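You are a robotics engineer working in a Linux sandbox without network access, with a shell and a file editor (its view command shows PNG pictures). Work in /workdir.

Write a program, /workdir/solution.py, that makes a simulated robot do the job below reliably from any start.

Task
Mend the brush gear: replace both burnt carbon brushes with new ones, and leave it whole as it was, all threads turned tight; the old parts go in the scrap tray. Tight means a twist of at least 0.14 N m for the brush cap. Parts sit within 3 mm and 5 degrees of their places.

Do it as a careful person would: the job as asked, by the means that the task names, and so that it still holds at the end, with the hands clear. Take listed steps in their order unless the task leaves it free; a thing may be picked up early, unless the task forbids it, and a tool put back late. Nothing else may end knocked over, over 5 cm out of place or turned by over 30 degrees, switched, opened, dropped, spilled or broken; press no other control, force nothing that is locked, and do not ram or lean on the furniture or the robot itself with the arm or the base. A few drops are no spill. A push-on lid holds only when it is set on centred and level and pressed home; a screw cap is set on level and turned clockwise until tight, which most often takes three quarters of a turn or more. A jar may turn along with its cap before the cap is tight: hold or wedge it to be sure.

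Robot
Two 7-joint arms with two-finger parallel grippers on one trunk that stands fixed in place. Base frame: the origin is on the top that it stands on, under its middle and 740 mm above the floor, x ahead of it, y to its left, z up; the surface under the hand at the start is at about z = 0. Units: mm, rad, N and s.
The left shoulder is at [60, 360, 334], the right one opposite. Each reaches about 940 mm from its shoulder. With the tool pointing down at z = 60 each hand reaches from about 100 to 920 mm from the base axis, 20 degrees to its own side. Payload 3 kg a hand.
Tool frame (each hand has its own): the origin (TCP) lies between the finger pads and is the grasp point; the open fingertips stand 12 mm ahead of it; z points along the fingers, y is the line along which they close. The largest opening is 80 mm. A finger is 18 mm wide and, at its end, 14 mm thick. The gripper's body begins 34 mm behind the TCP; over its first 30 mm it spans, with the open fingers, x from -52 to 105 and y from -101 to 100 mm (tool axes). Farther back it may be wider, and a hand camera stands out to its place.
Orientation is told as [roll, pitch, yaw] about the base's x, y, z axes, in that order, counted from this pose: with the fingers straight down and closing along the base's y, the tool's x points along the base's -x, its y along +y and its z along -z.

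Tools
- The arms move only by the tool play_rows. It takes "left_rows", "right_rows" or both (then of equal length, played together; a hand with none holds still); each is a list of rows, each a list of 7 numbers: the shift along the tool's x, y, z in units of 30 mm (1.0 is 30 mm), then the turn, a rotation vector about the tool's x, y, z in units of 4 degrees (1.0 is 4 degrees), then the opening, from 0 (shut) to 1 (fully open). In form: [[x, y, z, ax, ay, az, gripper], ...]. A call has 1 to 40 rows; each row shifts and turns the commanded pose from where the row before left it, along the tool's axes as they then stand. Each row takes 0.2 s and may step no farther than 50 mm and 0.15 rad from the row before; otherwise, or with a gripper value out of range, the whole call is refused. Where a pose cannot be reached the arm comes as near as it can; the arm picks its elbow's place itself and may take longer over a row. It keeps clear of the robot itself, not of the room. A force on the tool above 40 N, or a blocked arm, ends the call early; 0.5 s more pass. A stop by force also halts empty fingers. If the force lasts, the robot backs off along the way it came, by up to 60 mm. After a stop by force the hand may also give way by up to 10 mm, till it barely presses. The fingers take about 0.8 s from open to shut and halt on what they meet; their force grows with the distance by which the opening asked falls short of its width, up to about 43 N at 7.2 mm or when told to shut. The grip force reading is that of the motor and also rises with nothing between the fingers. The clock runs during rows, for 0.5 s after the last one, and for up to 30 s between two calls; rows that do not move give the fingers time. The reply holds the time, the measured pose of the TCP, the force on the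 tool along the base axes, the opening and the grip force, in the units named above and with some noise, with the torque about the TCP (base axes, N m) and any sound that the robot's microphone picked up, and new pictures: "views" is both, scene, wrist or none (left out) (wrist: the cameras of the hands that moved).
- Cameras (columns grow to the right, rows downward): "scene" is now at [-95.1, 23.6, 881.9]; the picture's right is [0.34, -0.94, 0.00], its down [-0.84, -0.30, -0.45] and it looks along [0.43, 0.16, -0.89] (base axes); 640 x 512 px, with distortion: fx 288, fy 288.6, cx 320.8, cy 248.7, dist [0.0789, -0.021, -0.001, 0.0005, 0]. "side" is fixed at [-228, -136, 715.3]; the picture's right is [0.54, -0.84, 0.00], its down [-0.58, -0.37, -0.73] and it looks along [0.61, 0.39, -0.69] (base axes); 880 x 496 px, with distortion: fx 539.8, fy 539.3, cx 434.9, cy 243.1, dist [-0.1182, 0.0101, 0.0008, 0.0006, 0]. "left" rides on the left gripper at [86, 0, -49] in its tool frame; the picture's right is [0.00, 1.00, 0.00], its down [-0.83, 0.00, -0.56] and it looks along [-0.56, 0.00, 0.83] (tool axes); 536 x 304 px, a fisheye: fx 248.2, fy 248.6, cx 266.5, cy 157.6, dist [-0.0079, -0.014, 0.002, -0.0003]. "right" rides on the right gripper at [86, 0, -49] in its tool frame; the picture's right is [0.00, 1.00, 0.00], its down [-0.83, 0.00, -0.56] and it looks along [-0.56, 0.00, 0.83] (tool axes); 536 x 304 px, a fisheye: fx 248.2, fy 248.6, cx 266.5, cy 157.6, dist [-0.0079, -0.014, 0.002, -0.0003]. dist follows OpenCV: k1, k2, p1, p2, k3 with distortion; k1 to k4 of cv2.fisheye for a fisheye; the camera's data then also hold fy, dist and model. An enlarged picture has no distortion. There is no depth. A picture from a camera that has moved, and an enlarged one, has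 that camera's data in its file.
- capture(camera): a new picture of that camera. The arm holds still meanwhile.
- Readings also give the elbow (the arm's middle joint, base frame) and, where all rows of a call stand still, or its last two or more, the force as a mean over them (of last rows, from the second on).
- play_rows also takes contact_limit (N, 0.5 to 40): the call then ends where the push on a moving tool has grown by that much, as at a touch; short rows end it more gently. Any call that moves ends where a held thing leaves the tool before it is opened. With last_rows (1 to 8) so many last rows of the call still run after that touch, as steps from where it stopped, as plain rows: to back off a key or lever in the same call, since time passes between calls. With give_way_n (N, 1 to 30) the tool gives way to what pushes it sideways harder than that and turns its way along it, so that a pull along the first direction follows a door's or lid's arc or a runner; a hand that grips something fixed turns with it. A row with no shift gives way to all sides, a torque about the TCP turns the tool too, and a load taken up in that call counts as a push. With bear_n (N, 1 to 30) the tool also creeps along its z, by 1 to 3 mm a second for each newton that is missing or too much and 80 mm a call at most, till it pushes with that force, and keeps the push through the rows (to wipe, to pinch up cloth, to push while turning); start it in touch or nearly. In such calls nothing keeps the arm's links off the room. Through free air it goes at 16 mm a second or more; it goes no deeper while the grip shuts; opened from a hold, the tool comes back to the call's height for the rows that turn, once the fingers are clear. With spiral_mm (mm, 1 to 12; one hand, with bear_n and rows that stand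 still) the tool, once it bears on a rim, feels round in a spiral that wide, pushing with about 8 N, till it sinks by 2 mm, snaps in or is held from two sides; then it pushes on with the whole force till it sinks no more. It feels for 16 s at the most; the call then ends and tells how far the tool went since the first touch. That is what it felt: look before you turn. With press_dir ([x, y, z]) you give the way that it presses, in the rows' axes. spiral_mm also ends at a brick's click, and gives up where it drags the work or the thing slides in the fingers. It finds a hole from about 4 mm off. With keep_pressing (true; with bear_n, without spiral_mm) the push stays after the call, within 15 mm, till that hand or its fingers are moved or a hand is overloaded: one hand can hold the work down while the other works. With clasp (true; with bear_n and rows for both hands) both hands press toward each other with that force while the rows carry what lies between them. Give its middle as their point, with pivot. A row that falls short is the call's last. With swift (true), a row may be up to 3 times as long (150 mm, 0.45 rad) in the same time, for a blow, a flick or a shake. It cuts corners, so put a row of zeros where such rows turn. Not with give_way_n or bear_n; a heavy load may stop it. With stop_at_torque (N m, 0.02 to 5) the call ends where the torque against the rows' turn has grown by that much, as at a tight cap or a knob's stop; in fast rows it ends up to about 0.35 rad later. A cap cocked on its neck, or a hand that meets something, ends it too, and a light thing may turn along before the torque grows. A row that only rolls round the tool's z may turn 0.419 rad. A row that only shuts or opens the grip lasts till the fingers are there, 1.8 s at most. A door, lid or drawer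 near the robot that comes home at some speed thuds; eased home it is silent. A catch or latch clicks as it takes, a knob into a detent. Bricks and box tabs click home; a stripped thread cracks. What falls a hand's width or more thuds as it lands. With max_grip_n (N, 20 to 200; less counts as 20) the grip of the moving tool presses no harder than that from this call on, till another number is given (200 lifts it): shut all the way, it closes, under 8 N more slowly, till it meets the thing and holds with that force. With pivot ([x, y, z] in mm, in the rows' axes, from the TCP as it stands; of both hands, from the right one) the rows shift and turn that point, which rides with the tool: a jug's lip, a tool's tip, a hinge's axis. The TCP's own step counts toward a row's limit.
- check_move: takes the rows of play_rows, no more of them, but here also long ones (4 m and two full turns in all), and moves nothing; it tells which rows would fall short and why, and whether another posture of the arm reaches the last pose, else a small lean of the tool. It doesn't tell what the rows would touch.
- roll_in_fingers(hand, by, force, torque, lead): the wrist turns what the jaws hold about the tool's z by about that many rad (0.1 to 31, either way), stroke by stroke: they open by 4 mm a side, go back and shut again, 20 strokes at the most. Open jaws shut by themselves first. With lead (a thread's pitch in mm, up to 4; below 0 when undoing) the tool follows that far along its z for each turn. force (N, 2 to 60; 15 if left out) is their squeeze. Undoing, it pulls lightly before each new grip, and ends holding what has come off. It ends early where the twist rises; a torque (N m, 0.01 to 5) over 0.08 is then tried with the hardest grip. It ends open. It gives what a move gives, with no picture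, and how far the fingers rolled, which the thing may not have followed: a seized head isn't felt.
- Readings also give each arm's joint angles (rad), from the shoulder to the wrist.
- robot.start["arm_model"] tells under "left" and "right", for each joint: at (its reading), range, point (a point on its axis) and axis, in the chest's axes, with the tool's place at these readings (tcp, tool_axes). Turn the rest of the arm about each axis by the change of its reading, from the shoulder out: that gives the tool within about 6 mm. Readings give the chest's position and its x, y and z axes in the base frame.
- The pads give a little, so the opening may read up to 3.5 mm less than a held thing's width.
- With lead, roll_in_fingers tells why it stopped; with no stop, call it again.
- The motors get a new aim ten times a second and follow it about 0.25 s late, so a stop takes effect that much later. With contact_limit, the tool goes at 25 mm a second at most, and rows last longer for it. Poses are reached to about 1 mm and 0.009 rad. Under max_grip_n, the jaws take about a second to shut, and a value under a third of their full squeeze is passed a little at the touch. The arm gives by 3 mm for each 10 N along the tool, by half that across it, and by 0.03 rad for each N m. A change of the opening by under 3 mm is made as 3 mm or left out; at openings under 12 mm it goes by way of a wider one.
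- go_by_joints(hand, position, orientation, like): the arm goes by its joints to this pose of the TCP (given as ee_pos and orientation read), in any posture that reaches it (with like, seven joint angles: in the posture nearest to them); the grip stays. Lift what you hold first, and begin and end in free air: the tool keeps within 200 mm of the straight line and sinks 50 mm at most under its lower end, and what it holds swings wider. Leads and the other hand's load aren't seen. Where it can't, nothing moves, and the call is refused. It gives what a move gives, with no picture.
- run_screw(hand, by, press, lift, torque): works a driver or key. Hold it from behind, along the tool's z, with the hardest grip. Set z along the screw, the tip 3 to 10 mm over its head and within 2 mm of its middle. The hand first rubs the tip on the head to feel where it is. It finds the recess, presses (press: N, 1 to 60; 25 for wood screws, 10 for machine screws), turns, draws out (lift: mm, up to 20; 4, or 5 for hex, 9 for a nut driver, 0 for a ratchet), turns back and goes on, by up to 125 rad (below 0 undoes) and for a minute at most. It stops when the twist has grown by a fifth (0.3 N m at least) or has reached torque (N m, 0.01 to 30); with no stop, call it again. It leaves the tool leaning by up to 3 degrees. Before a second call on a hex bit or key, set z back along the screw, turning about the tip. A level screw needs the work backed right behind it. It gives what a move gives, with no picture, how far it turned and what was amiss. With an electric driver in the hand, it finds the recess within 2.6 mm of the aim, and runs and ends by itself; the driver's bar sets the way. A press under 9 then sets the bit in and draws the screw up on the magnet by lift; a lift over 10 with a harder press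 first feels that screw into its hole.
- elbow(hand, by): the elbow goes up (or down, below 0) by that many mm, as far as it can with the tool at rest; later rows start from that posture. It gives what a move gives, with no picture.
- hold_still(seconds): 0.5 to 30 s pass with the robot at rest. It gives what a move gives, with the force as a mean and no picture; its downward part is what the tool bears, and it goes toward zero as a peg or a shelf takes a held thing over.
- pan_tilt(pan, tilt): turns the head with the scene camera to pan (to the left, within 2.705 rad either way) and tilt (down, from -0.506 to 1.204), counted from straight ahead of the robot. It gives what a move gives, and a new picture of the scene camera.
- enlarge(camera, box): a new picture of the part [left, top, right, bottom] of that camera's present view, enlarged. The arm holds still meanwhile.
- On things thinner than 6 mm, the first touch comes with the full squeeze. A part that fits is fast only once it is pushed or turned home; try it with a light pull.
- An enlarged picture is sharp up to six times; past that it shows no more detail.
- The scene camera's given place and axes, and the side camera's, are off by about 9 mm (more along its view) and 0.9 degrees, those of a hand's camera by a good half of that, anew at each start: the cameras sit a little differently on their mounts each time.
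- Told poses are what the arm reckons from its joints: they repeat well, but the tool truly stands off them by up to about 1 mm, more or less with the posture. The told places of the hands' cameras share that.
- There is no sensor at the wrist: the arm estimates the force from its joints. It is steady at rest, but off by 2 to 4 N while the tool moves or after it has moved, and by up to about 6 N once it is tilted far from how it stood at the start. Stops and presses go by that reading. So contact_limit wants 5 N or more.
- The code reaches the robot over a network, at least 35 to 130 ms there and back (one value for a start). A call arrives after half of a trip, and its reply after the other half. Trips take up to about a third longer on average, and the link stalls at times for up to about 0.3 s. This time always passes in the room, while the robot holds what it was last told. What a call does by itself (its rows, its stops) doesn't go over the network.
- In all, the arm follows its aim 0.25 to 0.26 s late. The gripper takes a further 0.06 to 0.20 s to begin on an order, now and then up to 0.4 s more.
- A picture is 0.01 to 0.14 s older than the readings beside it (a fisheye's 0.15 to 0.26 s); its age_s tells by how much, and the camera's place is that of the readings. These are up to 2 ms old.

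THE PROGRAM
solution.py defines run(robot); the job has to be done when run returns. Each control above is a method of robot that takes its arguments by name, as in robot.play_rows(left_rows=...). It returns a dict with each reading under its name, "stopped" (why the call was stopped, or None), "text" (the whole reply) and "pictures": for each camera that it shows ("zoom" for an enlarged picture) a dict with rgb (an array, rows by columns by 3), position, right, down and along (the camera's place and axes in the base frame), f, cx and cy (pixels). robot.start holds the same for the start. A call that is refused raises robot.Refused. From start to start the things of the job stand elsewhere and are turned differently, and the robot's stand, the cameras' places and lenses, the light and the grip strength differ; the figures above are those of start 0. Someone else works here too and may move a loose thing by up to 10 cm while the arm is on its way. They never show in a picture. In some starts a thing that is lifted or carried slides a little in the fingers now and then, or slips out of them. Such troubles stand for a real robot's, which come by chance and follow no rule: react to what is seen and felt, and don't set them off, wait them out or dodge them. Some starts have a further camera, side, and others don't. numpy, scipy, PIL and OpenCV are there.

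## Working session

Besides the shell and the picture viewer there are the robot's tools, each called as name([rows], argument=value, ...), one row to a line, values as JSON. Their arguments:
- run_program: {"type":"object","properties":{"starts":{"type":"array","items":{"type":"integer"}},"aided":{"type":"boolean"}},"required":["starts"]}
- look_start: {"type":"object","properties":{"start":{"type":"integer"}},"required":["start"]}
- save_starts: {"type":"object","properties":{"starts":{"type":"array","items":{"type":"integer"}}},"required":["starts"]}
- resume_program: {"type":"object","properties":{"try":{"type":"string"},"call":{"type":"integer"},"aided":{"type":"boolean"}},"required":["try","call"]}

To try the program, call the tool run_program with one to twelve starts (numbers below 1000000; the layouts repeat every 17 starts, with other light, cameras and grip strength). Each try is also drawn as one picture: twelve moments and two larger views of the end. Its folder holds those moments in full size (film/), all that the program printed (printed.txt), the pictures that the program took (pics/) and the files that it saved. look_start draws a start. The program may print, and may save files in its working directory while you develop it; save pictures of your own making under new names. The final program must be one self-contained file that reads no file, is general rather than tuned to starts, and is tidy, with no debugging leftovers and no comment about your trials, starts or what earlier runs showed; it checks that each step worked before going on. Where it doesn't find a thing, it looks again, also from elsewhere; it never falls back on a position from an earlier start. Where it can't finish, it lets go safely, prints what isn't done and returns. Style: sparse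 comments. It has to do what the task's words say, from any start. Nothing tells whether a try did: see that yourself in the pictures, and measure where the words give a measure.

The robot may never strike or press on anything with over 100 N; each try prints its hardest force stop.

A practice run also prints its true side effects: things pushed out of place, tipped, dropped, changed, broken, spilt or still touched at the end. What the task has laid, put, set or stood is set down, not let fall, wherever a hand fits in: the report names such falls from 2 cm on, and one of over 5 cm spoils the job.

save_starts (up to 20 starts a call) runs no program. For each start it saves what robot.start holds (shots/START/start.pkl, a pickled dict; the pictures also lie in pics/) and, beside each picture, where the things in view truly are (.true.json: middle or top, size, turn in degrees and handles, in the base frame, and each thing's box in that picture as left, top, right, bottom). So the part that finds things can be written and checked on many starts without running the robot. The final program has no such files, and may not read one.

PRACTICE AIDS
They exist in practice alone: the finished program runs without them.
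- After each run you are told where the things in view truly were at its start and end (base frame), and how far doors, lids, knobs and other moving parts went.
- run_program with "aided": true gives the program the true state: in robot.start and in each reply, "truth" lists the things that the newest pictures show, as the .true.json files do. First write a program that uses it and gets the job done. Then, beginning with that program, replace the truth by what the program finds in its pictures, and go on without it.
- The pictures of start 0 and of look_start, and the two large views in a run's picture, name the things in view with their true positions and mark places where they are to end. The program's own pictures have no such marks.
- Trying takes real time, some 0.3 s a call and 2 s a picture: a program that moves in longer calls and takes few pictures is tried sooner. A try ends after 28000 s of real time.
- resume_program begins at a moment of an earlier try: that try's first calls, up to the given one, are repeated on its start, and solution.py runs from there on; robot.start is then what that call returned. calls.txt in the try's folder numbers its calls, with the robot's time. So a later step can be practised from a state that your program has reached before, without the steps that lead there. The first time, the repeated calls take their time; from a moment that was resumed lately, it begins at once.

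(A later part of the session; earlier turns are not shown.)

```bash
cd /workdir; cat build.sh; wc -l dev/*.py | tail -80 | head -5; cat dev/hand.py
```

```text
cd /workdir; cat dev/{geo,fit,shapes,coarse,calib,sight,room,arm,dbg,hand,job,dbg_end}.py > solution.py; python -m pyflakes solution.py 2>/dev/null || python -m py_compile solution.py
python dev/lint.py
     8 dev/e27.py
    14 dev/e28.py
    20 dev/e29.py
    32 dev/e3.py
    18 dev/e4.py


CLEAR, HOVER, HUB = 14.0, 48.0, (40, 20, 200)
APPROACH = [(40, -200, 340, 90), (0, 0, 340, 0)]
RING = [(0, 0, 230, yaw) for yaw in (-80, 5, 95, 185)]
BEYOND = [(230, 90, 290, 170), (130, 150, 290, 60)]
FURTHER = [(-20, 190, 290, -60), (-120, 60, 290, 100), (330, 150, 290, 20), (200, 260, 290, 0), (-150, -80, 340, 0)]


def squared(R, way):
    """The nearest orientation that has one of its axes along `way`."""
    axis = max([*R.T, *-R.T], key=lambda a: a @ way)
    return Rotation.align_vectors([way], [axis])[0].as_matrix() @ R


def aligned(pose, was):
    """Of two poses that look alike, half a turn apart, the one nearer to how the thing was."""
    return pose if pose.R[:, 0] @ was.R[:, 0] >= 0 else pose * flat(0, 0, 0, HALF)


def spanned(thing, goal):
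    """How wide a thing is between the jaws at a goal."""
    pts = tool(goal).local(thing.pose(thing.kind.skin))
    return 2 * abs(pts[(abs(pts[:, 0]) < 11) & (pts[:, 2] < 12.5), 1]).max(initial=0)


def grip_point(thing, along, pitch):
    """Where a thing is gripped: on its axis, but with the fingertips clear of what it rests on."""
    at, floor = thing.pose([0, 0, along]), thing.pose(thing.kind.corners)[:, 2].min()
    return np.r_[at[:2], max(at[2], floor + 1 + 12 * math.cos(pitch) + 9 * abs(math.sin(pitch)))]


def leeway(gap, goal):
    return min(gap(backed(goal, back)) for back in (0, 15, 30))


def apart(one, other):
    return np.linalg.norm((one - other) * [1, 1, 1, 40, 40])


class Handler:
    """Finds, takes, carries and sets down loose things with one hand."""

    def __init__(self, robot):
        self.robot, self.arm = robot, Arm(robot, "right")
        self.room = self.held = self.grip = self.askew = None
        self.barred = []

    @property
    def load(self):
        return None if self.held is None else self.grip(self.held.kind.skin)

    def route(self, goal, *then):
        """Goals that lead over everything to a goal, from which the arm can go on to `then`; or None."""
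        arm, here = self.arm, self.arm.here
        gap = self.room.gauge(max(arm.width, arm.opening), self.load, margin=6)
        hub = np.r_[self.room.gear(HUB), (here[3] + goal[3]) / 2, 0]
        leave, enter = (shifted(end, way * min(1, 100 / (np.linalg.norm(way) + 1)))
                        for end in (here, goal) for way in [(hub - end)[:3] * [1, 1, 0]])
        misses = 0
        for via in ([], [leave, enter], [np.r_[here[:3], goal[3:]]], [np.r_[goal[:3], here[3:]]],
                    [leave], [enter], [leave, hub, enter]):
            stops, path = [here, *via, goal], []
            for leg in np.array(list(zip(stops, stops[1:]))):
                leg[:, 2] = leg[:, 2].max()
                line = np.linspace(*leg, 2 + int(np.abs((leg[1] - leg[0]) * [1, 1, 1, 110, 110]).max() / 9))
                path += [shifted(end, max(0, CLEAR - min(map(gap, line))) * UP) for end in leg[:1]]
                path += [np.r_[leg[1, :2], path[-1][2], leg[1, 3:]]]
            if max(stop[2] for stop in path) < 400:
                short = arm.shortfalls(*path, goal, *then)
                if not any(short):
                    return path + [goal]
                misses += short[-1]
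                if misses > 1:
                    break
        return None

    def way(self, goal, *then):
        """A route from here or, failing that, from over the gear with the wrist already turned and the elbow reset."""
        path = self.route(goal, *then)
        if path is None:
            self.lift_clear()
            if self.visit(np.r_[self.room.gear(HUB), goal[3], 0]):
                self.arm.shun_pole()
                path = self.route(goal, *then)
        return path

    def follow(self, path, within=4.0):
        """Goes along a path; where the arm is blocked, it rises and returns False."""
        try:
            self.arm.reach(*path, within=within)
        except Blocked:
            self.arm.go(shifted(self.arm.here, 70 * UP), step=20)
            return False
        return True

    def lift_clear(self):
        arm = self.arm
        if self.held:
            rise = 12 - self.room.gauge(arm.width, self.load)(arm.here)
            if rise > 2:
                arm.go(shifted(arm.here, rise * UP), step=6)

    def travel(self, goal):
        self.lift_clear()
        for _ in range(2):
            path = self.way(goal)
            if path and self.follow(path):
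                return
        raise Blocked("there is no way to where the hand is needed")

    def visit(self, goal):
        """Goes to a place to look from, or higher up if something stands there; False if the arm cannot."""
        if self.room:
            path = self.route(shifted(goal, max(0, CLEAR - self.room.gauge(80, self.load, margin=12)(goal)) * UP))
        else:
            path = None if any(self.arm.shortfalls(goal)) else [goal]
        return path is not None and self.follow(path, 60)

    def shots(self, frame, stations):
        """Wide views from those of some stations (x, y, z, yaw in a frame) that the arm can reach."""
        return [self.look() for *at, yaw in stations if self.visit(self.arm.goal(frame(at), frame.yaw + rad(yaw)))]

    def look(self, at=None, size=0.0):
        view = self.arm.look(at, size)
        if self.held:
            view.cover(self.arm.at(self.load))
        return view

    def glance(self, kind, pose, span, but=None):
        """Looks from where the hand is for a thing near a pose; returns where it is, or None."""
        box = pose(kind.corners)
        views = self.room.prepare([self.look(box.mean(0), 1.3 * kind.size + span + 15)], but)
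        found, score = match(views, kind, pose.p * [1, 1, 0], box[:, 2].min(), span)
        trace_glance(self, kind, pose, found, score)
        if score > (SURE if kind is TRAY else FAIR):
            return aligned(found, pose)
        return pose if but and score > FAINT and np.linalg.norm(found.p - pose.p) < 8 else None

    def look_closely(self, kind, pose):
        """Goes to see whether a thing really rests about there."""
        arm, box = self.arm, pose(kind.corners)
        for turn in (0, 80, -80):
            yaw = arm.heading(pose.p) + rad(turn)
            for back in (40, 110):
                at = np.r_[box.mean(0)[:2], box[:, 2].max()] + rot_z(yaw) @ [-back, 0, 70 + kind.size + back / 2]
                if self.visit(arm.goal(at, yaw, -rad(back - 40) / 4)):
                    found = self.glance(kind, pose, 12)
                    if found:
                        return found
                    break
        return None

    def pick_out(self, views, kind, middle, radius, count, under=120):
        """Poses of up to `count` things, where the heights are `under` so much; doubtful ones are looked at closely."""
        poses = []
        for pose, score in search(self.room.prepare(views), kind, self.room, middle, radius, count, under):
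            if len(poses) < count:
                pose = pose if score > SURE else self.look_closely(kind, pose)
                if pose is not None and all(np.linalg.norm(pose.p - other.p) > 11 for other in poses):
                    poses.append(pose)
        return poses

    def on_seat(self, views, thing, least):
        """The pose at which some views show a thing on or just above its seat, or None."""
        shifts = np.outer(np.arange(0, 13, 2), UP)
        score = rate(self.room.prepare(views, thing), thing.kind, thing.seat, shifts)
        trace_note("on seat", score.max(), score.argmax())
        return thing.seat.moved(shifts[score.argmax()]) if score.max() > least else None

    def find(self, thing):
        """Looks for a thing that has got away, first round where it was and then everywhere."""
        arm, gear = self.arm, self.room.gear
        # A burnt brush shows faintly in its holder: unless the fingers have just missed it there, they will feel for it.
        least = FAINT if thing.kind is BURNT and not (thing.pose and thing.seated) else FAIR
        was, thing.pose = thing.pose or arm.at * self.grip, None
        if self.held is thing:
            self.held = None
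        if self.held is None:
            arm.open(80)
        trace_pose("lost", self, thing.kind, was)
        around = [(-50, 0, 250, 0), (-30, -40, 250, 100), (-30, 40, 250, -80)]
        rounds = [(flat(*was.p[:2], 0, arm.heading(was.p)), around, was.p, 200),
                  (gear, RING[::3] + BEYOND + APPROACH[::-1], gear([60, 60, 0]), 420), (gear, FURTHER, gear([60, 60, 0]), 480)]
        views = []
        for frame, stations, middle, radius in rounds:
            views += self.shots(frame, stations)
            seated = thing.seat and views and self.on_seat(views, thing, least)
            for pose in [seated] if seated else self.pick_out(views, thing.kind, middle, radius, 1, LOW + 10):
                thing.pose = aligned(pose, was)
                trace_pose("found", self, thing.kind, thing.pose)
                return self.review(views, thing, was.p)
        raise Trouble(f"a {thing.kind.name} cannot be found")

    def review(self, views, but, middle):
        """Finds anew those other loose things round a place that some views no longer show where they were."""
        for thing in self.room.things:
            kind, was = thing.kind, thing.pose
            if was and thing is not but and kind is not BURNT and not thing.seated and math.dist(was.p, middle) < 200:
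                _, score = match(self.room.prepare(views, thing), kind, was.p * [1, 1, 0], was(kind.corners)[:, 2].min(), 6)
                trace_note("review", kind.name, was.p, score)
                if score < SURE:
                    thing.pose = None
                    thing.pose = aligned([*self.pick_out(views, kind, was.p, 130, 1, LOW + 10), was][0], was)
                    trace_pose("reviewed", self, kind, thing.pose)

    def level_grips(self, thing, dearest=math.inf):
        """Grips from above, as (cost, goal); those that take a thing askew or by its ends only serve to move it."""
        arm, kind, pose = self.arm, thing.kind, thing.pose
        if kind is CAP and not lying(pose):
            ways = [(0, arm.mid_yaw(pose.p) + rad(turn), 0) for turn in range(-120, 121, 30)]
        else:
            most = 0 if kind in (GUARD, CAP) else 45 if upright(pose) else 30
            # A cap is hollow: by its ends it is taken high up, at the rim.
            ways = [(cost + 4 * bool(skew) + abs(skew) / 30, math.atan2(side[1], side[0]) + rad(turn + skew), lift)
                    for side, cost, lift in zip(pose.R.T, (0.5, 0, 4) if kind is GUARD else (0, 0.5, 4), (0, 0, 13 * (kind is CAP)))
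                    if abs(side[2]) < 0.72 for turn in (90, -90) for skew in range(-most, most + 1, 15)]
        return [(total, arm.goal(grip_point(thing, along, pitch) + lift * UP, yaw, pitch))
                for cost, yaw, lift in ways for along in (kind.holds if lying(pose) else [kind.hold])
                for pitch in np.radians([0, 12, -12, 18, 25, -25, 35, -35])
                if (total := cost + lying(pose) * abs(along) / 12 + 7 * abs(pitch)) < dearest]

    def square_grips(self, thing):
        return self.level_grips(thing, 1)

    def slanted_grips(self, thing):
        """The grips that let the wrist turn a thing a quarter toward upright; it must not lean toward the shoulder."""
        pose, slant = thing.pose, rad(35 if thing.kind is CAP else 48)
        yaws = [math.atan2(pose.R[1, 2], pose.R[0, 2])] if lying(pose) else np.radians(np.arange(0, 360, 30))
        return [(0, self.arm.goal(grip_point(thing, thing.kind.hold, slant), yaw, slant))
                for yaw in yaws if math.cos(yaw - self.arm.heading(pose.p)) > -0.5]

    def plan_grip(self, thing, grips, tight=False):
        """The handiest of some grips that has room and is in reach, with the way there and the opening."""
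        arm, ranked = self.arm, []
        gauge = functools.cache(lambda opening: self.room.gauge(opening, but=thing, margin=-8 * tight))
        for cost, goal in grips(thing):
            failures = sum(apart(goal, other) < 8 for other in self.barred)
            for play in (24, 12, 8)[:2 + tight] if arm.roll_margin(goal) > -0.1 and failures < 2 else ():
                opening = 2 * round(spanned(thing, goal) / 2) + play
                gap = leeway(gauge(opening), goal) if opening <= 80 else 0
                if gap > 0.5:
                    cost += (play < 20) + max(0, 8 - gap) / 16 + arm.strain(goal) / 40 + 8 * failures
                    ranked.append((cost + 0.1 * abs(goal[3] - arm.here[3]), goal, opening))
                    break
        trace_note("grips", len(ranked))
        for _, goal, opening in sorted(ranked, key=lambda r: r[0])[:40]:
            path = self.way(backed(goal, HOVER), goal)
            if path:
                return path, goal, opening
            self.barred.append(goal)
        return None

    def take(self, thing, grips, tight=False):
        """Grips a thing after a last look at it; False if none of the grips will do."""
        arm = self.arm
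        for _ in range(4):
            plan = self.plan_grip(thing, grips, tight)
            if plan is None:
                return False
            path, planned, arm.opening = plan
            if not self.follow(path):
                self.barred.append(planned)
                continue
            was, pose = thing.pose, self.glance(thing.kind, thing.pose, 12, thing)
            if pose is None:
                break
            thing.pose = pose
            if abs(pose.R[2, 2] - was.R[2, 2]) > 0.5:
                raise Turned(f"a {thing.kind.name} has tipped over")
            near = [goal for _, goal in grips(thing) if apart(goal, planned) < 6]
            if near:
                self.seize(thing, min(near, key=lambda goal: apart(goal, planned)))
                return True
        raise Lost(f"a {thing.kind.name} is not in its place")

    def seize(self, thing, goal):
        arm, kind, width = self.arm, thing.kind, spanned(thing, goal)
        try:
            arm.go(backed(goal, 30))
            arm.go(goal, step=5, contact_limit=12)
            if np.linalg.norm(arm.at.p - goal[:3]) > 3:
                self.barred.append(goal)
                raise Lost(f"the fingers cannot get round a {kind.name}")
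            arm.shut(min(width, *kind.widths), width)
        except Lost:
            self.let_go(width)
            raise
        grip = arm.at.inv() * thing.pose
        # The jaws centre and square what they shut on, unless it jams on its corners.
        self.askew = kind is not CAP and not -3.5 < arm.width - kind.widths[abs(grip.R[1, :2]).argmax()] < 1
        R = grip.R if self.askew else squared(grip.R, vec(0, 1, 0))
        self.held, self.grip, thing.pose = thing, Pose(grip.p * [1, 0, 1], R), None

    def let_go(self, width, back=40):
        self.arm.open(width + 18)
        self.held = None
        self.arm.go(backed(self.arm.here, back), step=20)

    def goal_for(self, pose):
        return self.arm.goal_of(pose * self.grip.inv())

    def hover(self, pose, height):
        """Brings the held thing over a pose and looks at it; returns the view, or None if it has slid in the fingers."""
        arm, kind = self.arm, self.held.kind
        self.travel(shifted(self.goal_for(pose), height * UP))
        view = arm.look(arm.at(self.load).mean(0), 1.3 * kind.size + 22)
        paint(view, self.room.tint)
        own = copy.copy(view)
        own.told, own.levels = arm.at.inv() * view.told, {1: own}
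        grip = in_hand(own, kind, self.grip)
        trace_grip(self, grip or self.grip, grip is None)
        if grip is None:
            return None
        self.grip = grip
        view.cover(arm.at(self.load))
        return view

    def set_down(self, pose):
        """Lowers the held thing till it bears at a pose and lets go; False if something is in the way."""
        arm, thing, goal = self.arm, self.held, self.goal_for(pose)
        self.travel(shifted(goal, 28 * UP))
        if not arm.go(shifted(goal, 12 * UP), step=4, contact_limit=8):
            arm.go(shifted(goal, -12 * UP), step=1.5, contact_limit=6)
        if arm.at.p[2] > goal[2] + 18:
            self.room.bound[np.linalg.norm((self.room.cells - pose.p)[..., :2], axis=-1) < thing.kind.size] = LOW
            return False
        thing.pose = pose
        if thing.kind is CAP:
            self.shed_cap()
        else:
            self.let_go(arm.width)
        return True

    def shed_cap(self):
        """Lets go of a cap and feels whether it has stayed; one that clings to a pad is rubbed off on the table."""
        arm, down, clear, self.held = self.arm, self.arm.here, 20 - self.load[:, 2].min(), None
        for _ in range(12):
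            arm.open(56)
            arm.go(backed(down, clear), step=14)
            arm.open(0)
            if arm.width < 5:
                return
            trace_note("CLINGS")
            arm.go(backed(down, -7), step=4)
            arm.play([[0, 0, 0, 0, 0, -1.5, 0], [0, 0, 0, 0, 0, 0, 0.7]])
        raise Trouble("a cap clings to a finger")

    def table_places(self):
        """Open places on the table, as (cost, place): best are roomy ones near the gear, with no new brush on the way."""
        size, start = min(self.held.kind.size, 25), self.arm.at.p * [1, 1, 0]
        pts, room = self.room.open_places()
        cost = np.linalg.norm(pts - self.room.gear([0, 80, 0]), axis=1) - 3 * np.minimum(room, size + 30)
        good = (room > size + 12) & (pts[:, 0] > 80) & (cost < 350)
        ways = np.linspace(start, pts, 30)
        for brush in self.room.things:
            if brush.kind is NEW and brush.pose and not brush.seated:
                cost += 160 * (np.linalg.norm((ways - brush.pose.p)[..., :2], axis=-1).min(0) < self.held.kind.size + 10)
        return list(zip(cost[good], pts[good]))

    def spots(self, places, rest, next_grips):
        """Resting poses for the held thing with room to let go and for one of the next grips, the handiest first."""
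        arm, kind, here = self.arm, self.held.kind, self.arm.here
        gap, room_for = self.room.gauge(arm.width + 24, margin=3), self.room.gauge(0, self.load, margin=9)
        next_gap = self.room.gauge(max(kind.widths) + 24, margin=6)

        def will_do(grip):
            return (max(arm.strain(grip), arm.strain(backed(grip, HOVER))) < 15 and leeway(next_gap, grip) > 0.5
                    and all(apart(grip, other) > 20 for other in self.barred))

        yaws = here[3] + np.radians(np.arange(0, 360, 20)) - self.goal_for(kind.resting(0, 0, 0, 0, rest))[3]
        options = [(cost + 10 * arm.strain(goal) + 8 * abs(goal[3] - here[3]), pose, goal) for cost, at in places
                   for pose in (kind.resting(*at, yaw, rest) for yaw in yaws) for goal in [self.goal_for(pose)]]
        for _, pose, goal in sorted(options, key=lambda option: option[0]):
            if arm.roll_margin(goal) > 0.1 and gap(goal) > -1.5 and room_for(goal) > -3:
                if next_grips is None or arm.strain(goal) < 45 and any(will_do(grip) for _, grip in next_grips(Thing(kind, pose))):
                    yield pose, goal

    def park(self, next_grips, rest=ON_END, places=None):
        """Sets the held thing down at the best of some places; returns whether the next grips have room there."""
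        tried = []
        for wish in [next_grips] * 3 + [None] * 2:
            fresh = ((pose, goal) for pose, goal in self.spots(places or self.table_places(), rest, wish)
                     if all(apart(goal, other) > 20 for other in tried))
            for pose, goal in itertools.islice(fresh, 8):
                tried.append(goal)
                if self.way(shifted(goal, 28 * UP), goal, backed(goal, HOVER)):
                    if self.set_down(pose):
                        return wish is not None
                    break
        raise Trouble(f"there is no room to set a {self.held.kind.name} down")

    def as_held(self):
        """The way of resting that is nearest to how the held thing hangs."""
        return squared((self.arm.at * self.grip).R, UP)

    def make_room(self, thing, middle, reach):
        """For a thing's sake, moves one other part out of some reach of a place; False if there is none to move."""
        def distance(at, part):
            return math.dist(at[:2], middle[:2]) - part.kind.size

        def move(part):
            if not (upright(part.pose) and self.take(part, self.level_grips)):
                return False
            places = [(cost + 8 * max(0, reach + 15 - distance(at, part)), at) for cost, at in self.table_places()]
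            self.park(self.square_grips, ON_END, places)
            part.moves += 1
            return True

        near = [part for part in self.room.things if part is not thing and part.kind in (GUARD, CAP, NEW)
                and part.pose and not part.seated and distance(part.pose.p, part) < reach]
        near.sort(key=lambda part: (part.moves, distance(part.pose.p, part)))
        return any(self.insist(part, functools.partial(move, part)) for part in near)

    def pick_up(self, thing):
        """Takes a thing from above, if need be after making room round it, or at last with hardly any to spare."""
        for _ in range(3):
            if self.take(thing, self.level_grips):
                return True
            if not self.make_room(thing, thing.pose.p, 100):
                break
        return self.take(thing, self.level_grips, tight=True)

    def turn_up(self, thing):
        """Turns a thing a quarter toward upright or, where the hand has no room for that, lays it where it has."""
        if self.take(thing, self.slanted_grips):
            # A cap is too low for the hand to lean the whole way; it settles by itself.
            short = rad(22) * (thing.kind is CAP)
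            held, way = (self.arm.at * self.grip).R, self.arm.at.R[:, 1]
            rest = rotvec(short * way) @ squared(rotvec(-HALF / 2 * way) @ held, UP)
            self.park(self.square_grips if rest[2, 2] > 0.7 else self.slanted_grips, rest)
        elif self.pick_up(thing):
            # On top of an open holder, a brush lies clear of all that would be in the way of a slanted hand.
            perches = [(-300, holder([0, 0, NECK_TOP])) for holder in self.room.holders if thing.kind is NEW]
            if not self.park(self.slanted_grips, self.as_held(), perches + self.table_places()):
                self.make_room(thing, self.room.gear([90, 190, 0]), 220)
        else:
            return False
        return True

    def fetch(self, thing, lean=0.0):
        """Takes a thing upright in a hand that leans by `lean` at most, setting it down in between if need be."""
        for _ in range(10):
            if not (self.pick_up(thing) if upright(thing.pose) else self.turn_up(thing)):
                raise Trouble(f"the hand cannot get at a {thing.kind.name}")
            if self.held:
                if not self.askew and abs(self.arm.here[4]) < lean + 0.05:
                    return
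                self.park(self.square_grips)
        raise Trouble(f"a {thing.kind.name} cannot be taken squarely")

    def insist(self, thing, action):
        """Does something with a thing; whenever the thing gets away, finds it and begins again."""
        for _ in range(8):
            try:
                return action()
            except Turned:
                trace_note("TURNED")
                continue
            except Lost as why:
                trace_note("LOST", why)
                self.find(thing)
        raise Trouble(f"a {thing.kind.name} keeps getting away")

    def give_up(self):
        """Sets down what is held, if need be right where it is, and takes the hand away."""
        arm = self.arm
        with contextlib.suppress(Trouble, self.robot.Refused):
            if arm.holding:
                self.park(None, self.as_held())
        with contextlib.suppress(Trouble, self.robot.Refused):
            if arm.holding:
                arm.go(np.r_[arm.at.p[:2], 12, arm.here[3:]], step=4, contact_limit=6)
        with contextlib.suppress(Trouble, self.robot.Refused):
            arm.open(max(arm.opening, arm.width + 18))
            arm.go(shifted(arm.here, max(0, 260 - arm.at.p[2]) * UP), step=20)
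```

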